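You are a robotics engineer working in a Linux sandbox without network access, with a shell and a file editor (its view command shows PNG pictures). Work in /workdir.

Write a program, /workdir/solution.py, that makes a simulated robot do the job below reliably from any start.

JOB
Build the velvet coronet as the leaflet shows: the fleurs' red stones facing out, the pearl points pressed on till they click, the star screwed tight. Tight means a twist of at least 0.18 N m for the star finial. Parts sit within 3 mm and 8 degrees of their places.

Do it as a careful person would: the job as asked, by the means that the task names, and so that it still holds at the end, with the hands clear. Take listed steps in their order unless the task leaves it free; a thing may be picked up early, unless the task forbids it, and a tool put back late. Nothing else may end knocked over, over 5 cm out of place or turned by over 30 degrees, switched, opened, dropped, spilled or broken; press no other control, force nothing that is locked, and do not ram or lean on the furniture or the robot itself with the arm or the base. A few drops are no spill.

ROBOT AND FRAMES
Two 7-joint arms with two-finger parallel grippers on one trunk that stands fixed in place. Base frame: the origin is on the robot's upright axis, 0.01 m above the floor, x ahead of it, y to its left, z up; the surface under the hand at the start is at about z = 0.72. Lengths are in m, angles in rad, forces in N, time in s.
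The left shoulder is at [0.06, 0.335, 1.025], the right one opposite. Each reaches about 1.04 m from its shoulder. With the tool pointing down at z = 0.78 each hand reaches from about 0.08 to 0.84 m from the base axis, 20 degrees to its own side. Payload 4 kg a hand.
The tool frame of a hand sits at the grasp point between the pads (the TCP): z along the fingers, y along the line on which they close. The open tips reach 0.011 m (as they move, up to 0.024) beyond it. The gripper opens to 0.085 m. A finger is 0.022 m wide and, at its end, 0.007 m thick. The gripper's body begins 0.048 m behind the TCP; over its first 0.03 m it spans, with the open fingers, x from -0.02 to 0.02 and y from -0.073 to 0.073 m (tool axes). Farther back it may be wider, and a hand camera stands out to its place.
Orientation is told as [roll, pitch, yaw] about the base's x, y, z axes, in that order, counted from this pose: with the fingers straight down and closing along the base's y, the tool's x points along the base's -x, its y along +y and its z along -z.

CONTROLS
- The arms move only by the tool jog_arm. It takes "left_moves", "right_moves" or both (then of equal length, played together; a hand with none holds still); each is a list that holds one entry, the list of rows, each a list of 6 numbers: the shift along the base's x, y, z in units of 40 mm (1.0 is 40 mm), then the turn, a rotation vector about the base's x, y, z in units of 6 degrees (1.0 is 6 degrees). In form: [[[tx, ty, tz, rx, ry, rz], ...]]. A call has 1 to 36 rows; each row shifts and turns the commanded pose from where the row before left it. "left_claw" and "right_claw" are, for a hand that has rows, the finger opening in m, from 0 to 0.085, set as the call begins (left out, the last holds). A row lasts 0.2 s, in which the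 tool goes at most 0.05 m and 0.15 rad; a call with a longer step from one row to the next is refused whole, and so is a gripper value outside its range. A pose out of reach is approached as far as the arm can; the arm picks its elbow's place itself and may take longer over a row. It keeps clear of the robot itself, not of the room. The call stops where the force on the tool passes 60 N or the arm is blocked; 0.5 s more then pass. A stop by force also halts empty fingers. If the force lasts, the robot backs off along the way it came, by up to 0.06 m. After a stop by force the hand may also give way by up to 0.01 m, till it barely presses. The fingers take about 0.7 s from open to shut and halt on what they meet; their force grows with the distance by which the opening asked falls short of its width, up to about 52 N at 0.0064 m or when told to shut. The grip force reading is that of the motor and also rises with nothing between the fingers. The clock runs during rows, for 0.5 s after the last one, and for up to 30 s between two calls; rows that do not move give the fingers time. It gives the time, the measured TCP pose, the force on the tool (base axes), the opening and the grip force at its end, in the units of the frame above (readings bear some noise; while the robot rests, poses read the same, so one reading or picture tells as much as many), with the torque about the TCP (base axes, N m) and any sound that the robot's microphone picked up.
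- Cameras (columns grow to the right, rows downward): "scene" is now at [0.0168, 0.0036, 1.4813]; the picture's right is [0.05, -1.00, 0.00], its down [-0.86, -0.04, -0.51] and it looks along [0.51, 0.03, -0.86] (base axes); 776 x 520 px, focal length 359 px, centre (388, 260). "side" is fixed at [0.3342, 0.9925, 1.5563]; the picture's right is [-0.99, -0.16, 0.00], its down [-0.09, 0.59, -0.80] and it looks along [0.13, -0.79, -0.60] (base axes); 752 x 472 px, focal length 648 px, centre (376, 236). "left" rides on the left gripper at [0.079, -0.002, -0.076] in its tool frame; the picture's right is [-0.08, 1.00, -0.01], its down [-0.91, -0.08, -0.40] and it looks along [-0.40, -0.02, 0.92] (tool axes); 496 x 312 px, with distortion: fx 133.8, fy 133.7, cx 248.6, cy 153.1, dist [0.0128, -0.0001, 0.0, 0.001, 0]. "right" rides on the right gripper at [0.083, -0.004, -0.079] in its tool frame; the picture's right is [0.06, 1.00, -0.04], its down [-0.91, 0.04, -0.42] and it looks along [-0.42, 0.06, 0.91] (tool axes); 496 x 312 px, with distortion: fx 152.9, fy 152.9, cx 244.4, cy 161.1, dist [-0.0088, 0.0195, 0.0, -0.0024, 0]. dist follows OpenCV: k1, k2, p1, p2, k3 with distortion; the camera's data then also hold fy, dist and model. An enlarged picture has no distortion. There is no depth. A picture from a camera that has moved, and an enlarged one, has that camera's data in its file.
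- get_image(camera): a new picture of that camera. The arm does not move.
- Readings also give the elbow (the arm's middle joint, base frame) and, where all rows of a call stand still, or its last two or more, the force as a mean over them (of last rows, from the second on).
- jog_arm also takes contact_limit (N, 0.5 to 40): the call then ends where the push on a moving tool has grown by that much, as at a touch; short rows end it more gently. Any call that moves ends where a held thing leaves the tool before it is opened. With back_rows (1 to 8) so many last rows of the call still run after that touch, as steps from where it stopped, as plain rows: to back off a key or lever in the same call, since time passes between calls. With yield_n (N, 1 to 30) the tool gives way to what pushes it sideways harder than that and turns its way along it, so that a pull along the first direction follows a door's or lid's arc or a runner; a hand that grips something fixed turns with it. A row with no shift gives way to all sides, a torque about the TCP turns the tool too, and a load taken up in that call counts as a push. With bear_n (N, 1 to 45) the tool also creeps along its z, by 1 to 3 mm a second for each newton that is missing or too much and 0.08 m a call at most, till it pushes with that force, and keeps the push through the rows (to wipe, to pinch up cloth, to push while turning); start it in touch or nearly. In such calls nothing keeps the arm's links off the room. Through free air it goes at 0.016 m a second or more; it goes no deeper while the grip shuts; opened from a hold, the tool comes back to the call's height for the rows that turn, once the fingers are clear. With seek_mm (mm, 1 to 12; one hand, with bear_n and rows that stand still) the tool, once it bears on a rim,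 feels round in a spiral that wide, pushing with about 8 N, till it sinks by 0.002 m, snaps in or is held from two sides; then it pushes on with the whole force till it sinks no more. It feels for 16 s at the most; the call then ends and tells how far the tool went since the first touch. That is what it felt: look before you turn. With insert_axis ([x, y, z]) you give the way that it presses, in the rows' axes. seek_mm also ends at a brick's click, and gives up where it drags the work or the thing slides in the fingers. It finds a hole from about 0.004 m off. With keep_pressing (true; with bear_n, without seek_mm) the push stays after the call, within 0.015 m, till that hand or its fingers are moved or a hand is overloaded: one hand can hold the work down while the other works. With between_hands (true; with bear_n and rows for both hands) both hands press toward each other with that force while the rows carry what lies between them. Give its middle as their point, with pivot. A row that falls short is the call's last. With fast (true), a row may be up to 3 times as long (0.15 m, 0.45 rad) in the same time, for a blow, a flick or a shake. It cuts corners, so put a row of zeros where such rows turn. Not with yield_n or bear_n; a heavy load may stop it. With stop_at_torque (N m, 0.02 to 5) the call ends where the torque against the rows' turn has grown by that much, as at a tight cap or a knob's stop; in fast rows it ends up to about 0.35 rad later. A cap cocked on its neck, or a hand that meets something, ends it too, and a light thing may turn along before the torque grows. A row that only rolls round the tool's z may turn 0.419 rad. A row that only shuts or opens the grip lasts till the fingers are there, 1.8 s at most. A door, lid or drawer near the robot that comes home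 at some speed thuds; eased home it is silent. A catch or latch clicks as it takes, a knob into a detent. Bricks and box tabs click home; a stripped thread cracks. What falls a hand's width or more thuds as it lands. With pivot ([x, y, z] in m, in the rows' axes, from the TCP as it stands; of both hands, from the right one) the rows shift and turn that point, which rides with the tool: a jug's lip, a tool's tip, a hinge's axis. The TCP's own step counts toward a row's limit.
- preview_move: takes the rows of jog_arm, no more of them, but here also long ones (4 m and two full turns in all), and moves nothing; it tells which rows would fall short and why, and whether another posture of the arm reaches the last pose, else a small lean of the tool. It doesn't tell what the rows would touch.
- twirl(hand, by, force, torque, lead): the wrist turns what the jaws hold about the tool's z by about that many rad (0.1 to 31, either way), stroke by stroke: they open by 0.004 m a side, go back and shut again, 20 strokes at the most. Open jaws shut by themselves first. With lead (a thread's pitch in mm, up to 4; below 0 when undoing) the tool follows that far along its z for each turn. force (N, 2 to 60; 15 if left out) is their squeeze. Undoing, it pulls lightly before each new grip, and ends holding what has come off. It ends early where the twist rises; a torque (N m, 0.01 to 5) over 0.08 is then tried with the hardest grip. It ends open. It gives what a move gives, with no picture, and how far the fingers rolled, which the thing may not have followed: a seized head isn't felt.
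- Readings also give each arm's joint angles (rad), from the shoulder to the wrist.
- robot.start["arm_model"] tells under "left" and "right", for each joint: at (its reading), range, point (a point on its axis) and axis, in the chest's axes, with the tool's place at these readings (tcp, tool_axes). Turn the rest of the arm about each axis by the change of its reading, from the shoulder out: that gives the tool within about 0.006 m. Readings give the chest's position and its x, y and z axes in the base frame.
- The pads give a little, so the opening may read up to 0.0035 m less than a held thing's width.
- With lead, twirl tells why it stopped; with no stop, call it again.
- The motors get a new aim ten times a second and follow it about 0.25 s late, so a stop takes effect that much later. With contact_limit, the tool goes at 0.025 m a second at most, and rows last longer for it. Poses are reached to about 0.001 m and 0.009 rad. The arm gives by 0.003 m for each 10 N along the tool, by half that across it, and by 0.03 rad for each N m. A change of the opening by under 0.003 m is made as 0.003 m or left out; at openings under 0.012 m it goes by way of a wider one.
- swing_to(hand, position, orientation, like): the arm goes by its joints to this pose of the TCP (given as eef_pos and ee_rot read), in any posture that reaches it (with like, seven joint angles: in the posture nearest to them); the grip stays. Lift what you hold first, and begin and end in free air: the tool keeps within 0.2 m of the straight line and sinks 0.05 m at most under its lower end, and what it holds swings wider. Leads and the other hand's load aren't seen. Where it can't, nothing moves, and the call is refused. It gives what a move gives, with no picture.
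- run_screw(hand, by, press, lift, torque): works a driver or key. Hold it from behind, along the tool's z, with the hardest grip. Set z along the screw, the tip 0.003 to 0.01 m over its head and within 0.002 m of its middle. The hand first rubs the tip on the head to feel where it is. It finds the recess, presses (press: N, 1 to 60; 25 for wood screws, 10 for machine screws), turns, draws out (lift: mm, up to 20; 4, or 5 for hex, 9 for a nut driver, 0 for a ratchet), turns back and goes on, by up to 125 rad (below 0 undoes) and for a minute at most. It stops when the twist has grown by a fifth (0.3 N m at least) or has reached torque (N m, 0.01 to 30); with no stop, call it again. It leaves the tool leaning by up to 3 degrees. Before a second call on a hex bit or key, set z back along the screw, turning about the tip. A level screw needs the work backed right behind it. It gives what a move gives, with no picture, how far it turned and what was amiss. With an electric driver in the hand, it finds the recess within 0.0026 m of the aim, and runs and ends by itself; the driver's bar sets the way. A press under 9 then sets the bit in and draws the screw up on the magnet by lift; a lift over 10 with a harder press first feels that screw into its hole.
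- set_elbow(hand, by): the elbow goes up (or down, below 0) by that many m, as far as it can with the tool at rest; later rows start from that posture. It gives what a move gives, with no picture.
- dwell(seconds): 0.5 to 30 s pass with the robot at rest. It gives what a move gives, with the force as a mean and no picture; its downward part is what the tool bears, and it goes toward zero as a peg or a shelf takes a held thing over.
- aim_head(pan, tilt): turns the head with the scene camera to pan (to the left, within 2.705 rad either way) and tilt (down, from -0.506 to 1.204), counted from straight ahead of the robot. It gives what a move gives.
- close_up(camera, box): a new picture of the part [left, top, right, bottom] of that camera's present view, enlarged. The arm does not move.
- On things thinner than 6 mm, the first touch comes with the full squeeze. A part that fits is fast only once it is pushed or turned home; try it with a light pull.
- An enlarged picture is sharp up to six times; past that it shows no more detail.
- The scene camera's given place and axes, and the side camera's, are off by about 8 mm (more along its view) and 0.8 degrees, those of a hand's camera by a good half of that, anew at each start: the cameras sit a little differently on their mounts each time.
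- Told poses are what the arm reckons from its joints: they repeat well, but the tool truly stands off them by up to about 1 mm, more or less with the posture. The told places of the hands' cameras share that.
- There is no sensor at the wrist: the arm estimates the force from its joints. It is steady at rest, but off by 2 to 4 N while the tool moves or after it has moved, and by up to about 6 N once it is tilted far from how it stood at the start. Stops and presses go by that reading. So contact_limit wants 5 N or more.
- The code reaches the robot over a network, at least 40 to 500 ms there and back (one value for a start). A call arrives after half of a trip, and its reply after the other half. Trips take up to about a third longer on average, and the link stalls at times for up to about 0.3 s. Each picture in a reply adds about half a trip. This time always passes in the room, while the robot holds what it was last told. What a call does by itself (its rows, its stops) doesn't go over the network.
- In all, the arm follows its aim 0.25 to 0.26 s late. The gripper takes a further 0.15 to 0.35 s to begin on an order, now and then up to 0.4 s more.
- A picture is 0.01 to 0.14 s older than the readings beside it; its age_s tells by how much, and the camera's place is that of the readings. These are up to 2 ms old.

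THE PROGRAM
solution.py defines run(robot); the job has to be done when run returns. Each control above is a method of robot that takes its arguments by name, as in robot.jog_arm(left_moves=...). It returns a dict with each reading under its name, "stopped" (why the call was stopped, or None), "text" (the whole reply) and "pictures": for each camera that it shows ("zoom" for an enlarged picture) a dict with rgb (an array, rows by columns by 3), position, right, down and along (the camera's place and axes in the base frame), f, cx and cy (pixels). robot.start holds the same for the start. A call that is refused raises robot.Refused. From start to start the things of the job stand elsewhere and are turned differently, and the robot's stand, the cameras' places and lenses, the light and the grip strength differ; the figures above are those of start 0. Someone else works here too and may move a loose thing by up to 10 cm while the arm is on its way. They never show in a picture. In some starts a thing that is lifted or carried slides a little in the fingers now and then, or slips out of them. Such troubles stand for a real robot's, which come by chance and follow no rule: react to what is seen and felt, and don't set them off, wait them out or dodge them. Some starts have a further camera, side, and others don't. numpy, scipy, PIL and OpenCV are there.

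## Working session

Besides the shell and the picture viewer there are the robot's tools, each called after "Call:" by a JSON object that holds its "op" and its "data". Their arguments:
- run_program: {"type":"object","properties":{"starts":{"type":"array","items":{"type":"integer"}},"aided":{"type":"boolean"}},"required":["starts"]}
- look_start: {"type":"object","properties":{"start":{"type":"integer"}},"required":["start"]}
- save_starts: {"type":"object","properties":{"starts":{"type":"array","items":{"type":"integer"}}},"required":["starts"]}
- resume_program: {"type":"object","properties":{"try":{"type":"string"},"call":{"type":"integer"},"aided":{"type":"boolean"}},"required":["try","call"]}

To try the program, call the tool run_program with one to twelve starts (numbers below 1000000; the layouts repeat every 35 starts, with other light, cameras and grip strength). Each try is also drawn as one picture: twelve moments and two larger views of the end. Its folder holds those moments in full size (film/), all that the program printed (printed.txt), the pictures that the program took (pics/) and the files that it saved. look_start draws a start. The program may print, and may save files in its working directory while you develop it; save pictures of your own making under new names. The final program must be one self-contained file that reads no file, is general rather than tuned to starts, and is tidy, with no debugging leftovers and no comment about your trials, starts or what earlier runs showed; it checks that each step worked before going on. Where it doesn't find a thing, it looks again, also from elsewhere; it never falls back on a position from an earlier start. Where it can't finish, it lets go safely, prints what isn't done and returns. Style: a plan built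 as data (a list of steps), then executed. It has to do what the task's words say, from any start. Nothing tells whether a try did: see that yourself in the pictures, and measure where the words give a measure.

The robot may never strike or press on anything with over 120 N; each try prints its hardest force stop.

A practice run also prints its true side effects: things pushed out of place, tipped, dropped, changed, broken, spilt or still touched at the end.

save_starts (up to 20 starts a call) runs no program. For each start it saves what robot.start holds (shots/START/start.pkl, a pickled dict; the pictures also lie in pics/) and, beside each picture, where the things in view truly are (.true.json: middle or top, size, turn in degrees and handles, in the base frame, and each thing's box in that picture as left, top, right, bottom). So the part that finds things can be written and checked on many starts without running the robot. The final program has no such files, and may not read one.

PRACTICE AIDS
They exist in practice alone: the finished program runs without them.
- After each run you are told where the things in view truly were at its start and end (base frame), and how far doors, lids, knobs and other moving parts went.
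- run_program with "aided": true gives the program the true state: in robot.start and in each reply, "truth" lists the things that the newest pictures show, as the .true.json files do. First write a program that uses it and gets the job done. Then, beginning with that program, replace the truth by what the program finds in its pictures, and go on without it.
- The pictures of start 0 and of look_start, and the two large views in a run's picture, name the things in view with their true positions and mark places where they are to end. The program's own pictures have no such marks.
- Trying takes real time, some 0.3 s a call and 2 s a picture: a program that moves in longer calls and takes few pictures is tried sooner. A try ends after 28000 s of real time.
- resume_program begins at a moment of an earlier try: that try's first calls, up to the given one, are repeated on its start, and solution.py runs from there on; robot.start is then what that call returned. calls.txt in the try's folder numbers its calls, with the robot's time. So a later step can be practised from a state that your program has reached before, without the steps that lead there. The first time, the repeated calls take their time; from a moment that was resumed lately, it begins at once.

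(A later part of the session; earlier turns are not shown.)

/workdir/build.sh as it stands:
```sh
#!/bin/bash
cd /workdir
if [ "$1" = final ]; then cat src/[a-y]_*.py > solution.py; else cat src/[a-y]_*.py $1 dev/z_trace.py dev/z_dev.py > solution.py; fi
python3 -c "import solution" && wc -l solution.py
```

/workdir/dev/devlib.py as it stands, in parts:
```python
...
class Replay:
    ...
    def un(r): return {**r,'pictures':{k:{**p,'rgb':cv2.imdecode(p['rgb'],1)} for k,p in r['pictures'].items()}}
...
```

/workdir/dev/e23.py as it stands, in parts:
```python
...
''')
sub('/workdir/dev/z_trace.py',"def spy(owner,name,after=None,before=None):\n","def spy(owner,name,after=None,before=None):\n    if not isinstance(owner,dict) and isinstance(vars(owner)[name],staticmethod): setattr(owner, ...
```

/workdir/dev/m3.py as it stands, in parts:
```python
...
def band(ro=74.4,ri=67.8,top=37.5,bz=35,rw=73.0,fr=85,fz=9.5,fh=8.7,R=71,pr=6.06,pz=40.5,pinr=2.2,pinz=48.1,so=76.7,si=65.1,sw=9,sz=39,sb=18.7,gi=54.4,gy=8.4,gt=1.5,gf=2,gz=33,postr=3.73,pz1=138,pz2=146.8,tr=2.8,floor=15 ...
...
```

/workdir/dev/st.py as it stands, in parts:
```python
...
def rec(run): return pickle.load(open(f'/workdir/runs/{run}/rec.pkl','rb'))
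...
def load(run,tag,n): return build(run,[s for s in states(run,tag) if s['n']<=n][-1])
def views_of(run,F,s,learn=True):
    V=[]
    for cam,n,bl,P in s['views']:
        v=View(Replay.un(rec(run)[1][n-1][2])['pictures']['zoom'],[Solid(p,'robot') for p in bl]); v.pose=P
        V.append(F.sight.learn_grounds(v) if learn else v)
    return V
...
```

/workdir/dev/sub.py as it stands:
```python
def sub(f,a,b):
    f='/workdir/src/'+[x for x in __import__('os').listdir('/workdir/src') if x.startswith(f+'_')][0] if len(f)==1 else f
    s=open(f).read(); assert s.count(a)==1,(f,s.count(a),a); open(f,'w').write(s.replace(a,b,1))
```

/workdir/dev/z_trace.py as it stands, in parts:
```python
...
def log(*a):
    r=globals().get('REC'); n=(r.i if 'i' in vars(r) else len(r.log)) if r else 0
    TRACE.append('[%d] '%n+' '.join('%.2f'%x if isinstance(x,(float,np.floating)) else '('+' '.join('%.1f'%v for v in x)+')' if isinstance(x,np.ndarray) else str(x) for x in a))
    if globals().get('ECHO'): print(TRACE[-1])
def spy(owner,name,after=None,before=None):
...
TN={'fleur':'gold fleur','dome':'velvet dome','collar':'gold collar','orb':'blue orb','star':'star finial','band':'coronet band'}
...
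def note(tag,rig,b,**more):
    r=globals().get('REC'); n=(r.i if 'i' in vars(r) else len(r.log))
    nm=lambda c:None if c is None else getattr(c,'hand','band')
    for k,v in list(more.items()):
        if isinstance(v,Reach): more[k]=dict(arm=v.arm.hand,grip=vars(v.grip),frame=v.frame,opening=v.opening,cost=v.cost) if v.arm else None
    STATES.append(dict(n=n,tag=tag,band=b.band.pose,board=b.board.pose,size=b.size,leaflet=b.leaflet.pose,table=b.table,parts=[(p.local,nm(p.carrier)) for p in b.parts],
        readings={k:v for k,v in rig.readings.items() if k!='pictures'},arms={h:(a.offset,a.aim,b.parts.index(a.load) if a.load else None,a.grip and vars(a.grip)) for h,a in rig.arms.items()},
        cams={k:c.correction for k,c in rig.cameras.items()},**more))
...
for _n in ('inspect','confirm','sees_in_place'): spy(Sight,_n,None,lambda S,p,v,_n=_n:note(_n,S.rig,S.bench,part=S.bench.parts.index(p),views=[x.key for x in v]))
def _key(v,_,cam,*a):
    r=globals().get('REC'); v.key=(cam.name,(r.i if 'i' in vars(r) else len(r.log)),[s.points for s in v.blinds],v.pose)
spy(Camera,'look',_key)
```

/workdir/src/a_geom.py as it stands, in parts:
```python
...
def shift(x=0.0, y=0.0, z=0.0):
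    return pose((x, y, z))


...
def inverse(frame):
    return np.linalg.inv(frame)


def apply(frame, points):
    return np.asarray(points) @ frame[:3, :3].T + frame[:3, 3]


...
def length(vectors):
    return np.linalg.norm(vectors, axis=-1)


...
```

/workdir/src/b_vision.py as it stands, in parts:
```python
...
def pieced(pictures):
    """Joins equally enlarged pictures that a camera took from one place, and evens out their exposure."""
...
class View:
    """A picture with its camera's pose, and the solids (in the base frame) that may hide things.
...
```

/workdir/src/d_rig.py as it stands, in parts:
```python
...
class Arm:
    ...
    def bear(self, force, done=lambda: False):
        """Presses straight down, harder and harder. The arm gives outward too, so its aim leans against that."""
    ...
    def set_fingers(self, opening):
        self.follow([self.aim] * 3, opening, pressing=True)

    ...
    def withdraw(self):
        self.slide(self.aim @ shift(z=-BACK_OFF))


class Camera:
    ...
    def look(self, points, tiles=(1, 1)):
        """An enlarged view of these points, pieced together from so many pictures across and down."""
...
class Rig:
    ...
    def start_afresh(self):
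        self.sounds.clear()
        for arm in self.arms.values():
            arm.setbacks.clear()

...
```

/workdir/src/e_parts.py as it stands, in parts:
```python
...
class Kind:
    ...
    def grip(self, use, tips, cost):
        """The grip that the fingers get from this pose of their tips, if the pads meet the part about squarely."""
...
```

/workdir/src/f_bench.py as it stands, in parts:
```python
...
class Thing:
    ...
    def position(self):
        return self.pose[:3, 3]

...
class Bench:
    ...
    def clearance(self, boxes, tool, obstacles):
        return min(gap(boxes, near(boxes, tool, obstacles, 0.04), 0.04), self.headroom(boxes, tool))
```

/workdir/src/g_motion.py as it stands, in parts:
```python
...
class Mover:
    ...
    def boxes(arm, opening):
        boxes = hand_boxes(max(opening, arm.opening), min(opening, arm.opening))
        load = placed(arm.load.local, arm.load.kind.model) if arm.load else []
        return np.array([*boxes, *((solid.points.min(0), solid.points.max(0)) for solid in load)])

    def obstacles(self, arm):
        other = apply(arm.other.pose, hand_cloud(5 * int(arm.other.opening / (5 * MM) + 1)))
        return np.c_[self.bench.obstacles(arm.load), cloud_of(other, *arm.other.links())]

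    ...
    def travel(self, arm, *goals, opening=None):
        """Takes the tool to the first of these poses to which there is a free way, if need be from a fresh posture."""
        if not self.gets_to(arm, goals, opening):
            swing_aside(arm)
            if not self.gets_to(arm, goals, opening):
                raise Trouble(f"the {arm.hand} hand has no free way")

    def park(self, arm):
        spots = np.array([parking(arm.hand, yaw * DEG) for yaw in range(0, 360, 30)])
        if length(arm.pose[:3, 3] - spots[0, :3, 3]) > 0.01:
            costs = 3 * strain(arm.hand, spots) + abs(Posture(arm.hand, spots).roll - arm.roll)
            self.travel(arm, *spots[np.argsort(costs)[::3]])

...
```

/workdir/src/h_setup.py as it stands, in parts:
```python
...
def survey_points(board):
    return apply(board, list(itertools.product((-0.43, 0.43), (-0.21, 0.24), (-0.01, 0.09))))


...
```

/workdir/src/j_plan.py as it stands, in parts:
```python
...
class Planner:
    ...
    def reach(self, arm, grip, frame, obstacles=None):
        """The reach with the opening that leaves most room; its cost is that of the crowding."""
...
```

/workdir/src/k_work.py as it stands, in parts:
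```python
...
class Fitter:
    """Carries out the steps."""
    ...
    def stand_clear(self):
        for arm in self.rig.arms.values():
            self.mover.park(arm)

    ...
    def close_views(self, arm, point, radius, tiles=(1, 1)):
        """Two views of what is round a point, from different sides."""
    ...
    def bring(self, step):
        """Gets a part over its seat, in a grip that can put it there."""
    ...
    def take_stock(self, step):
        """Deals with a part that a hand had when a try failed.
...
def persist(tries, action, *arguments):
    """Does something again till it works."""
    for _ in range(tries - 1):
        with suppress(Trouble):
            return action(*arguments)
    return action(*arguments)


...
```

```bash
cd /workdir && cat src/b_vision.py
```

```text
# ---------------------------------------------------------------- solids and outlines

class Solid:
    """A convex piece of a model, which is a list of these. One that is not edged only hides others."""

    def __init__(self, points, paint, edged=True):
        self.points = np.asarray(points, float)
        self.paint = paint
        self.edged = edged
        self.centre = (self.points.min(0) + self.points.max(0)) / 2
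        self.radius = length(self.points - self.centre).max()

    @cached_property
    def planes(self):
        return np.unique(ConvexHull(self.points).equations.round(7), axis=0)

    def entry(self, eye, rays):
        """How far each unit ray from the eye goes before it enters the solid."""
        result = np.full(len(rays), np.inf)
        towards = self.centre - eye
        near = np.flatnonzero(towards @ towards - (rays @ towards) ** 2 < self.radius ** 2)
        if len(near):
            slope = rays[near] @ self.planes[:, :3].T + 1e-12
            depth = -(self.planes[:, :3] @ eye + self.planes[:, 3]) / slope
            enter = np.where(slope < 0, depth, -np.inf).max(1)
            leave = np.where(slope > 0, depth, np.inf).min(1)
            result[near] = np.where((enter < leave) & (enter > 0), enter, np.inf)
        return result

    def rim(self, eye, step):
        """Even steps round the silhouette: the two corners of each and the share between them."""
        rays = self.points - eye
        ahead = unit(self.centre - eye)
        right = unit(np.cross(ahead, (0.36, 0.48, 0.8)))
        flat = rays @ np.c_[right, np.cross(ahead, right)] / (rays @ ahead)[:, None]
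        flat *= length(self.centre - eye) / step
        first = cv2.convexHull(flat.astype(np.float32), returnPoints=False)[:, 0]
        second = np.roll(first, -1)
        sides = length(flat[second] - flat[first]) + 1e-9
        ends = np.cumsum(sides)
        count = max(int(ends[-1]), 6)
        along = (np.arange(count) + 0.5) * ends[-1] / count
        side = np.searchsorted(ends, along)
        return first[side], second[side], 1 - (ends[side] - along) / sides[side]


@dataclass
class Outline:
    """Points on the visible edges of a model, with their directions and the paint inside."""
    points: np.ndarray
    tangents: np.ndarray
    paints: np.ndarray

    def part(self, keep):
        return Outline(self.points[keep], self.tangents[keep], self.paints[keep])


def outline(model, eye, step):
    """The edges between different paints, seen from an eye in the model's frame."""
    points, tangents, owners = [], [], []
    for index, solid in enumerate(model):
        if not solid.edged:
            continue
        first, second, share = solid.rim(eye, step)
        side = solid.points[second] - solid.points[first]
        points.append(solid.points[first] + side * share[:, None])
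        tangents.append(unit(side))
        owners.append(np.full(len(share), index))
    points, tangents, owners = map(np.concatenate, (points, tangents, owners))
    paints = np.array([solid.paint for solid in model])[owners]
    beside = points + 0.15 * MM * unit(np.cross(tangents, points - eye))
    rays, depth = unit(beside - eye), length(beside - eye)
    seen = np.ones(len(points), bool)
    for index, solid in enumerate(model):
        test = np.flatnonzero(seen & (owners != index))
        limit = np.where(paints[test] == solid.paint, np.inf, depth[test])
        seen[test] = solid.entry(eye, rays[test]) >= limit
    return Outline(points, tangents, paints).part(seen)


# ---------------------------------------------------------------- pictures

def goldenness(rgb):
    r, g, b = np.moveaxis(rgb + 6, -1, 0)
    return np.maximum(ramp(np.minimum(r, 1.3 * g) / b, 1.05, 1.6), 0.6 * ramp(np.minimum(r, g), 235, 255))


def likeness(paint, colours):
    """How well a view's colours match a paint, from 0 to 1."""
    r, g, b = np.moveaxis(colours[..., :3] + 6, -1, 0)
    low, high = np.minimum(np.minimum(r, g), b), np.maximum(np.maximum(r, g), b)
    if paint == "gold":
        return colours[..., 3]
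    if paint in ("white", "fur"):
        return ramp(low / high, 0.55, 0.72) * ramp(low, 50, 100)
    if paint == "steel":
        return ramp(low / high, 0.5, 0.75)
    if paint == "blue":
        return ramp(b / np.maximum(r, g), 1.25, 1.6)
    if paint == "red":
        return ramp(r / g, 1.7, 2.4) * ramp(b / g, 0.45, 0.7)
    if paint == "velvet":
        return ramp(r / g, 1.0, 1.3) * ramp(b / g, 0.7, 0.85)
    if paint == "wood":
        return ramp(r / b, 1.1, 1.3)
    if paint == "felt":
        return ramp(np.minimum(g, 1.15 * b) / r, 1.1, 1.25) * ramp(b / g, 1.6, 1.4)
    return np.ones(r.shape, np.float32)


def contrast(change, level):
    """Strength of a colour change; a change of hue counts more than one of shade."""
    relative = change / (level + 0.5 * level.mean(-1, keepdims=True) + 20)
    return 2 * relative - relative.mean(-1, keepdims=True)


def hue_change(tones):
    return length(tones - 0.8 * tones.mean(-1, keepdims=True))


def pieced(pictures):
    """Joins equally enlarged pictures that a camera took from one place, and evens out their exposure."""
    middles = np.array([(picture["cx"], picture["cy"]) for picture in pictures])
    middle = middles.max(0)
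    shape = pictures[0]["rgb"].shape[:2]
    size = tuple(int(side) for side in np.ptp(middles, axis=0) + shape[::-1])
    weight = np.outer(*(np.minimum(np.arange(1, side + 1), np.arange(side, 0, -1)) for side in shape))[..., None]
    total = np.zeros((*size[::-1], 4), np.float32)
    for picture, own in zip(pictures, middles):
        piece = cv2.warpAffine(np.dstack([picture["rgb"] * weight, weight]).astype(np.float32),
                               np.c_[np.eye(2), middle - own], size)
        seam = (total[..., 3] > 0.5) & (piece[..., 3] > 0.5)
        if seam.any():
            before, now = (np.mean(sums[seam, :3] / sums[seam, 3:], 0) + 1 for sums in (total, piece))
            piece[..., :3] *= before / now
        total += piece
    return {**pictures[0], "rgb": total[..., :3] / (total[..., 3:] + 1e-6), "cx": middle[0], "cy": middle[1]}


class View:
    """A picture with its camera's pose, and the solids (in the base frame) that may hide things.

    Its colours have four channels: red, green, blue and goldenness.
    """

    def __init__(self, picture, blinds=()):
        rgb = np.asarray(picture["rgb"], np.float32)
        self.size = np.array(rgb.shape[1::-1])
        self.colours = np.dstack([rgb, goldenness(rgb)])
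        self.f = picture["f"]
        self.middle = np.array([picture["cx"], picture["cy"]]) - 0.5
        axes = np.array([picture["right"], picture["down"], picture["along"]]).T
        self.told = pose(picture["position"], Rotation.from_matrix(axes).as_matrix())
        self.pose = self.told
        self.blinds = list(blinds)

    def pixels(self, local):
        return local[..., :2] / np.maximum(local[..., 2:], 1e-3) * self.f + self.middle

    def project(self, points):
        return self.pixels(apply(inverse(self.pose), points))

    def on_level(self, pixels, z):
        """The points at height z that these pixels show."""
        flat = (np.atleast_2d(pixels) - self.middle) / self.f
        rays = np.c_[flat, np.ones(len(flat))] @ self.pose[:3, :3].T
        return self.pose[:3, 3] + rays * ((z - self.pose[2, 3]) / rays[:, 2:])

    def grain(self, point):
        """The size of a pixel at a point."""
        return length(point - self.pose[:3, 3]) / self.f

    def sample(self, pixels):
        return cv2.remap(self.colours, pixels.astype(np.float32), None, cv2.INTER_LINEAR,
                         borderMode=cv2.BORDER_REPLICATE)

    def against(self, spots):
        """How each pixel's tone differs from that of a ground on which most of these points lie."""
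        tones = np.log(cv2.GaussianBlur(self.colours[..., :3], (0, 0), 0.8) + 12)
        ground = np.median(np.log(self.sample(self.project(spots)[None])[0, :, :3] + 12), axis=0)
        step = int(4 * MM / self.grain(spots.mean(0))) + 1
        for width in (0.2, 0.12, 0.08):
            weights = np.exp(-(hue_change(tones[::step, ::step] - ground) / width) ** 2)[..., None] + 1e-9
            sums = cv2.GaussianBlur(np.dstack([tones[::step, ::step] * weights, weights]), (0, 0), 6)
            ground = sums[..., :3] / sums[..., 3:]
        return tones - cv2.resize(ground, self.size)

    def learn_grounds(self, wood, felt, board):
        """Takes account of wood that looks golden and of gold that mirrors the felt, given points on each."""
        on_felt = np.zeros(self.size[::-1], np.uint8)
        board = board[apply(inverse(self.pose), board)[:, 2] > 0.02]
        on_felt = cv2.fillConvexPoly(on_felt, cv2.convexHull(self.project(board).astype(np.int32)), 1) > 0
        if len(wood) > 60:
            self.colours[..., 3] *= np.maximum(on_felt, ramp(hue_change(self.against(wood)), 0.03, 0.18))
        if len(felt) > 60:
            red, _, blue = np.moveaxis(self.against(felt), -1, 0)
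            mirrored = on_felt * ramp(red - blue, 0.1, 0.35) * ramp(blue, 0.1, -0.15)
            self.colours[..., 3] = np.maximum(self.colours[..., 3], 0.85 * mirrored)

    def shows(self, points):
        pixels = self.project(points)
        seen = np.all((pixels > 2) & (pixels < self.size - 3), axis=1)
        eye = self.pose[:3, 3]
        rays, depth = unit(points - eye), length(points - eye)
        for solid in self.blinds:
            seen &= solid.entry(eye, rays) > depth
        return seen


class Edges:
    """The edges that a picture shows along the normals of a model's outline."""

    def __init__(self, model, view, local, reach, spacing=3.0):
        eye = inverse(local)[:3, 3]
        centre = np.mean([solid.centre for solid in model], axis=0)
        self.view = view
        self.grain = length(eye - centre) / view.f
        whole = outline(model, eye, spacing * self.grain)
        self.line = whole.part(view.shows(apply(view.pose @ local, whole.points)))
        self.share = len(self.line.points) / max(len(whole.points), 1)
        self.origin = view.pixels(apply(local, self.line.points))
        along = unit(view.pixels(apply(local, self.line.points + 1e-5 * self.line.tangents)) - self.origin)
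        self.normal = along[:, ::-1] * (1, -1)
        span = int(min(reach / self.grain, 60)) + 6
        steps = np.arange(-span, span + 1.0)
        self.offset = np.zeros((len(along), len(steps) - 6))
        self.quality = self.offset.copy()
        if len(along):
            self.scan(steps, along)

    def scan(self, steps, along):
        lines = self.origin[:, None] + steps[:, None] * self.normal[:, None]
        before, on, after = (self.view.sample(lines + side * along[:, None]) for side in (-1, 0, 1))
        profile = ndimage.gaussian_filter1d((before + on + after) / 3, 0.6, axis=1)
        change = np.gradient(profile[..., :3], axis=1) * 2
        steep = length(change)
        inner, peak, outer = steep[:, 2:-4], steep[:, 3:-3], steep[:, 4:-2]
        crest = (peak > inner) & (peak >= outer)
        self.offset = steps[3:-3] + np.where(crest, (outer - inner) / (4 * peak - 2 * inner - 2 * outer + 1e-6), 0)
        strength = length(contrast(change, profile[..., :3]))[:, 3:-3]
        square = peak ** 2 / (peak ** 2 + 3 * length((after - before)[:, 3:-3, :3]) ** 2 + 1e-6)
        match = np.ones_like(peak)
        for paint in np.unique(self.line.paints):
            rows = self.line.paints == paint
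            like = likeness(paint, profile[rows])
            match[rows] = (0.15 + 0.85 * like[:, :-6]) * (1 - 0.45 * like[:, 6:])
        self.quality = crest * square * match * strength ** 2 / (strength ** 2 + 0.12 ** 2)

    def travel(self, local):
        """How far the outline's points go along their normals with the model at another pose."""
        return ((self.view.pixels(apply(local, self.line.points)) - self.origin) * self.normal).sum(1)

    def pull(self, travel, blur):
        """For each point, the way to the edges near it, and how much that counts."""
        gap = self.offset - travel[:, None]
        weight = self.quality ** 2 * np.exp(-0.5 * (gap / blur) ** 2)
        total = weight.sum(1)
        return (weight * gap).sum(1) / (total + 1e-9), total / (total + 0.1)

    def support(self, local, blur=1.2):
        gap = self.offset - self.travel(local)[:, None]
        return (self.quality * np.exp(-0.5 * (gap / max(blur, 0.35 * MM / self.grain)) ** 2)).max(1)


@dataclass
class Fit:
    values: np.ndarray
    spread: np.ndarray
    scores: list
    shares: list

    @property
    def score(self):
        return np.dot(self.scores, self.shares) / (np.sum(self.shares) + 1e-9)


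def fit(terms, doubt, reach, start=None, spacing=3.0):
    """Finds the values that lay outlines on the edges in pictures.

    A term is a model, a view and a function from the values to the model's pose
    in that camera. doubt is how far each value may be from zero, and reach how
    far the outlines may be off at first.
    """
    doubt = np.asarray(doubt, float)
    values = np.zeros(len(doubt)) if start is None else np.array(start, float)
    probes = np.eye(len(doubt)) * 1e-5
    rounds = max(2, int(np.log2(reach / (0.25 * MM))) + 1)
    for width in reach * 0.5 ** np.arange(rounds):
        linear = []
        for model, view, place in terms:
            edges = Edges(model, view, place(values), 1.3 * width, spacing)
            linear.append((edges, np.stack([edges.travel(place(values + probe)) for probe in probes], 1) / 1e-5))
        step = np.zeros(len(doubt))
        for share in np.geomspace(0.6, 0.3, 6):
            stiffness, force = np.diag(doubt ** -2), -(values + step) / doubt ** 2
            for edges, slopes in linear:
                blur = max(share * width / edges.grain, 1.0)
                gap, weight = edges.pull(slopes @ step, blur)
                weighted = slopes.T * weight / (1 + 0.1 * blur ** 2)
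                stiffness += weighted @ slopes
                force += weighted @ gap
            step += np.linalg.solve(stiffness, force)
        values += step
    supports = [edges.support(place(values)) for (edges, _), (_, _, place) in zip(linear, terms)]
    return Fit(values, np.sqrt(np.diag(np.linalg.inv(stiffness))),
               [support.sum() / max(len(support), 1) for support in supports],
               [edges.share for edges, _ in linear])


def paintwork(model, view, frame):
    """For each of the model's paints in sight, how well the picture's colours match it."""
    eye = apply(inverse(frame), view.pose[:3, 3])
    targets = np.concatenate([solid.centre + share * (solid.points[::len(solid.points) // 12 + 1] - solid.centre)
                              for solid in model for share in (0.4, 0.75)])
    rays = unit(targets[view.shows(apply(frame, targets))] - eye)
    paints = np.array([solid.paint for solid in model])[np.argmin([solid.entry(eye, rays) for solid in model], 0)]
    if not len(rays):
        return []
    colours = view.sample(view.project(apply(frame, eye + rays))[None])[0]
    return [likeness(paint, colours[paints == paint]).mean()
            for paint in set(paints) - {"hole"} if (paints == paint).sum() >= 5]


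class Chart:
    """A view drawn on the x-y plane of a frame, on which outlines are slid about to find things."""
    DIRECTIONS = 16

    def __init__(self, view, frame, low, high, cell):
        self.view, self.frame, self.low, self.cell = view, frame, np.asarray(low, float), cell
        self.eye = apply(inverse(frame), view.pose[:3, 3])
        xs, ys = np.meshgrid(np.arange(low[0], high[0], cell), np.arange(low[1], high[1], cell))
        spots = apply(frame, np.dstack([xs, ys, 0 * xs]))
        blur = max(0.4 * cell / view.grain(spots.mean((0, 1))), 0.3)
        self.colours = cv2.remap(cv2.GaussianBlur(view.colours, (0, 0), blur), view.project(spots).astype(np.float32),
                                 None, cv2.INTER_LINEAR, borderMode=cv2.BORDER_REPLICATE)
        smooth = cv2.GaussianBlur(self.colours[..., :3], (0, 0), 0.7)
        dx, dy = (contrast(cv2.Sobel(smooth, -1, *order) / 4, smooth) for order in ((1, 0), (0, 1)))
        self.tensor = (dx * dx).sum(2), (dx * dy).sum(2), (dy * dy).sum(2)
        self.open = np.ones(xs.shape, np.uint8)
        self.layers = {}

    def cells(self, points):
        """Where points, given in the chart's frame, appear on it."""
        flat = self.eye[:2] + (points - self.eye)[..., :2] * self.eye[2] / (self.eye[2] - points[..., 2:])
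        return np.rint((flat - self.low) / self.cell).astype(np.int32)

    def cover(self, model, frame):
        """Leaves out of the search what a known thing accounts for."""
        for solid in model:
            corners = self.cells(apply(inverse(self.frame) @ frame, solid.points))
            cv2.fillConvexPoly(self.open, cv2.convexHull(corners), 0)
        self.layers = {}

    def openness(self, points):
        columns, rows = np.clip(self.cells(apply(inverse(self.frame), points)), 0, np.flip(self.open.shape) - 1).T
        return self.open[rows, columns].mean()

    def layer(self, paint):
        """For each outward direction, how strongly the paint has such an edge near each cell."""
        if paint not in self.layers:
            xx, xy, yy = self.tensor
            like = likeness(paint, self.colours) * self.open
            self.layers[paint] = np.zeros((self.DIRECTIONS, *like.shape), np.uint8)
            for index in range(self.DIRECTIONS):
                x, y = (float(part) for part in turn(z=2 * np.pi * index / self.DIRECTIONS)[:2, 0])
                across = x * x * xx + 2 * x * y * xy + y * y * yy
                edge = across ** 2 / ((across + 0.12 ** 2) * (3 * (xx + yy) - 2 * across + 1e-6))
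                inside, outside = (np.roll(like, (round(way * y), round(way * x)), (0, 1)) for way in (2, -2))
                match = (0.1 * self.open + 0.9 * inside) * (1 - 0.45 * outside)
                spread = (85 * edge * match).astype(np.uint8)
                for shape in (cv2.MORPH_RECT, cv2.MORPH_CROSS, cv2.MORPH_RECT):
                    spread = cv2.dilate(spread, cv2.getStructuringElement(shape, (3, 3)))
                    self.layers[paint][index] += spread
        return self.layers[paint]

    def slide(self, line, local, reach, count=1):
        """The best scores and poses of an outline that is slid about the pose local in the chart's frame."""
        points, tangents = apply(local, line.points), line.tangents @ local[:3, :3].T
        out = np.cross(tangents, points - self.eye)
        directions = np.rint(np.arctan2(out[:, 1], out[:, 0]) * self.DIRECTIONS / (2 * np.pi)).astype(int)
        enlarged = self.eye[2] / (self.eye[2] - points[:, 2].mean())
        half = int(reach * enlarged / self.cell) + 1
        side = 2 * half + 1
        corners = self.cells(points) - half
        within = np.all((corners >= 0) & (corners + side <= self.open.shape[::-1]), axis=1)
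        total = np.zeros((side, side), np.uint16)
        for paint in np.unique(line.paints):
            rows = within & (line.paints == paint)
            windows = np.lib.stride_tricks.sliding_window_view(self.layer(paint), (side, side), (1, 2))
            total += windows[directions[rows], corners[rows, 1], corners[rows, 0]].sum(0, dtype=np.uint16)
        found = []
        for _ in range(count):
            _, best, _, spot = cv2.minMaxLoc(total)
            way = (np.array(spot) - half) * self.cell / enlarged
            found.append((best / 255 / len(points), self.frame @ shift(*way) @ local))
            cv2.circle(total, spot, int(12 * MM / self.cell), 0, -1)
        return found
```

```bash
cd /workdir/dev && cat > e25.py <<'EOF'
from sub import sub
sub('d','''        """Presses straight down, harder and harder. The arm gives outward too, so its aim leans against that."""
''','''        """Presses straight down, harder and harder. The arm gives outward too, so its aim leans against that.

        An arm that has given very far counts as blocked, so that last part of the way is gone at once.
        """
''')
sub('d','''depth < 2 * force * GIVE and''','''depth < MOST_GIVE and''')
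sub('d','''            depth += min(force - push[2], 7) * GIVE
''','''            deeper = depth + min(force - push[2], 7) * GIVE
            depth = deeper if deeper < MOST_GIVE else max(deeper, depth * force / max(push[2], 0.6 * force))
''')
sub('d','''GIVE = 0.7 * MM
''','''GIVE, MOST_GIVE = 0.7 * MM, 0.034
''')
sub('k','arm.bear(32)','arm.bear(28)')
EOF
python3 e25.py
python3 - <<'EOF'
import re
p='/workdir/dev/z_trace.py'; s=open(p).read()
s=s.replace('''def _key(v,_,cam,*a):
    r=globals().get('REC'); v.key=(cam.name,(r.i if 'i' in vars(r) else len(r.log)),[s.points for s in v.blinds],v.pose)
spy(Camera,'look',_key)''','''def ncall(*a): return REC.i if 'i' in vars(REC) else len(REC.log)
def _key(v,b,cam,*a): v.key=(cam.name,range(b,ncall()),[s.points for s in v.blinds],v.pose)
spy(Camera,'look',_key,ncall)''')
open(p,'w').write(s)
p='/workdir/dev/st.py'; s=open(p).read()
s=s.replace("v=View(Replay.un(rec(run)[1][n-1][2])['pictures']['zoom'],","v=View(pieced([Replay.un(rec(run)[1][i][2])['pictures']['zoom'] for i in (n if isinstance(n,range) else [n-1])]),")
open(p,'w').write(s)
EOF
cat > x_drop.py <<'EOF'


def work_off(self, steps):
    b=self.bench; key=tuple(np.round(b.band.position[:2]*1e3))
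    modes={(466,47):'A',(572,-20):'A',(461,37):'A',(588,17):'D',(458,-71):'C',(487,19):'C'}
    mode=next((m for k,m in modes.items() if length(np.subtract(k,key))<3.5),'B')
    rng=np.random.default_rng(int(abs(b.band.position.sum())*1e7))
    drops={'A':[1,2,3,4,5,6,7,8],'B':[11,12,13],'C':[9,10],'D':[8]}[mode]
    for i,step in enumerate(PLAN[:drops[-1]+1]):
        self.rig.start_afresh()
        if i not in drops: persist(10,self.mount,step); continue
        def carry():
            self.take_stock(step); reach=self.bring(step); arm=reach.arm; self.mover.park(arm.other)
            r,a=rng.uniform(5,75 if i<8 else 55)*MM,rng.uniform(0,6.28); c=b.band.position
            if i in (3,6,7): r,c=rng.uniform(3,8)*MM,arm.load.position
            d=c+(r*np.cos(a),r*np.sin(a),0)-arm.load.position
            goals=[shift(d[0],d[1],h)@arm.aim for h in np.arange(0,.2,.01)]
            goal=next(g for g in goals if b.clearance(self.mover.boxes(arm,arm.opening),g,self.mover.obstacles(arm))>10*MM)
            self.mover.travel(arm,goal); return arm,r
        try: arm,r=persist(4,carry)
        except Trouble: break
        part=arm.load; T=part.pose; arm.load=None; arm.set_fingers(arm.grip.width+0.012); part.put(None); arm.withdraw()
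        self.stand_clear()
        views=[self.rig.cameras["scene"].look(survey_points(b.board.pose),(3,2))]
        for a in self.rig.arms.values():
            with suppress(Trouble): views+=self.close_views(a,apply(b.band.pose,(0,0,.04)),0.1,(2,2))
        note('dropped',self.rig,b,part=b.parts.index(part),views=[v.key for v in views],truth=REC.truth,last=T)
        for t in REC.truth:
            if t['name']==TN.get(step.name,step.name):
                q=apply(inverse(b.band.pose),t['centre'])/b.mm
                if length(q[:2])<130 or i>7: log('DROP',step.name,'from r %.0f'%(r*1e3),'-> r %.0f az %.0f z %.0f tilt %d'%(length(q[:2]),np.degrees(np.arctan2(q[1],q[0])),q[2],t['tilt']))
        part.put(shift(0,0,-1),b.band)
Fitter.work_off=work_off
EOF
cd .. && ./snap.sh 026 && ./build.sh dev/x_drop.py
```

```text
2453 solution.py
```

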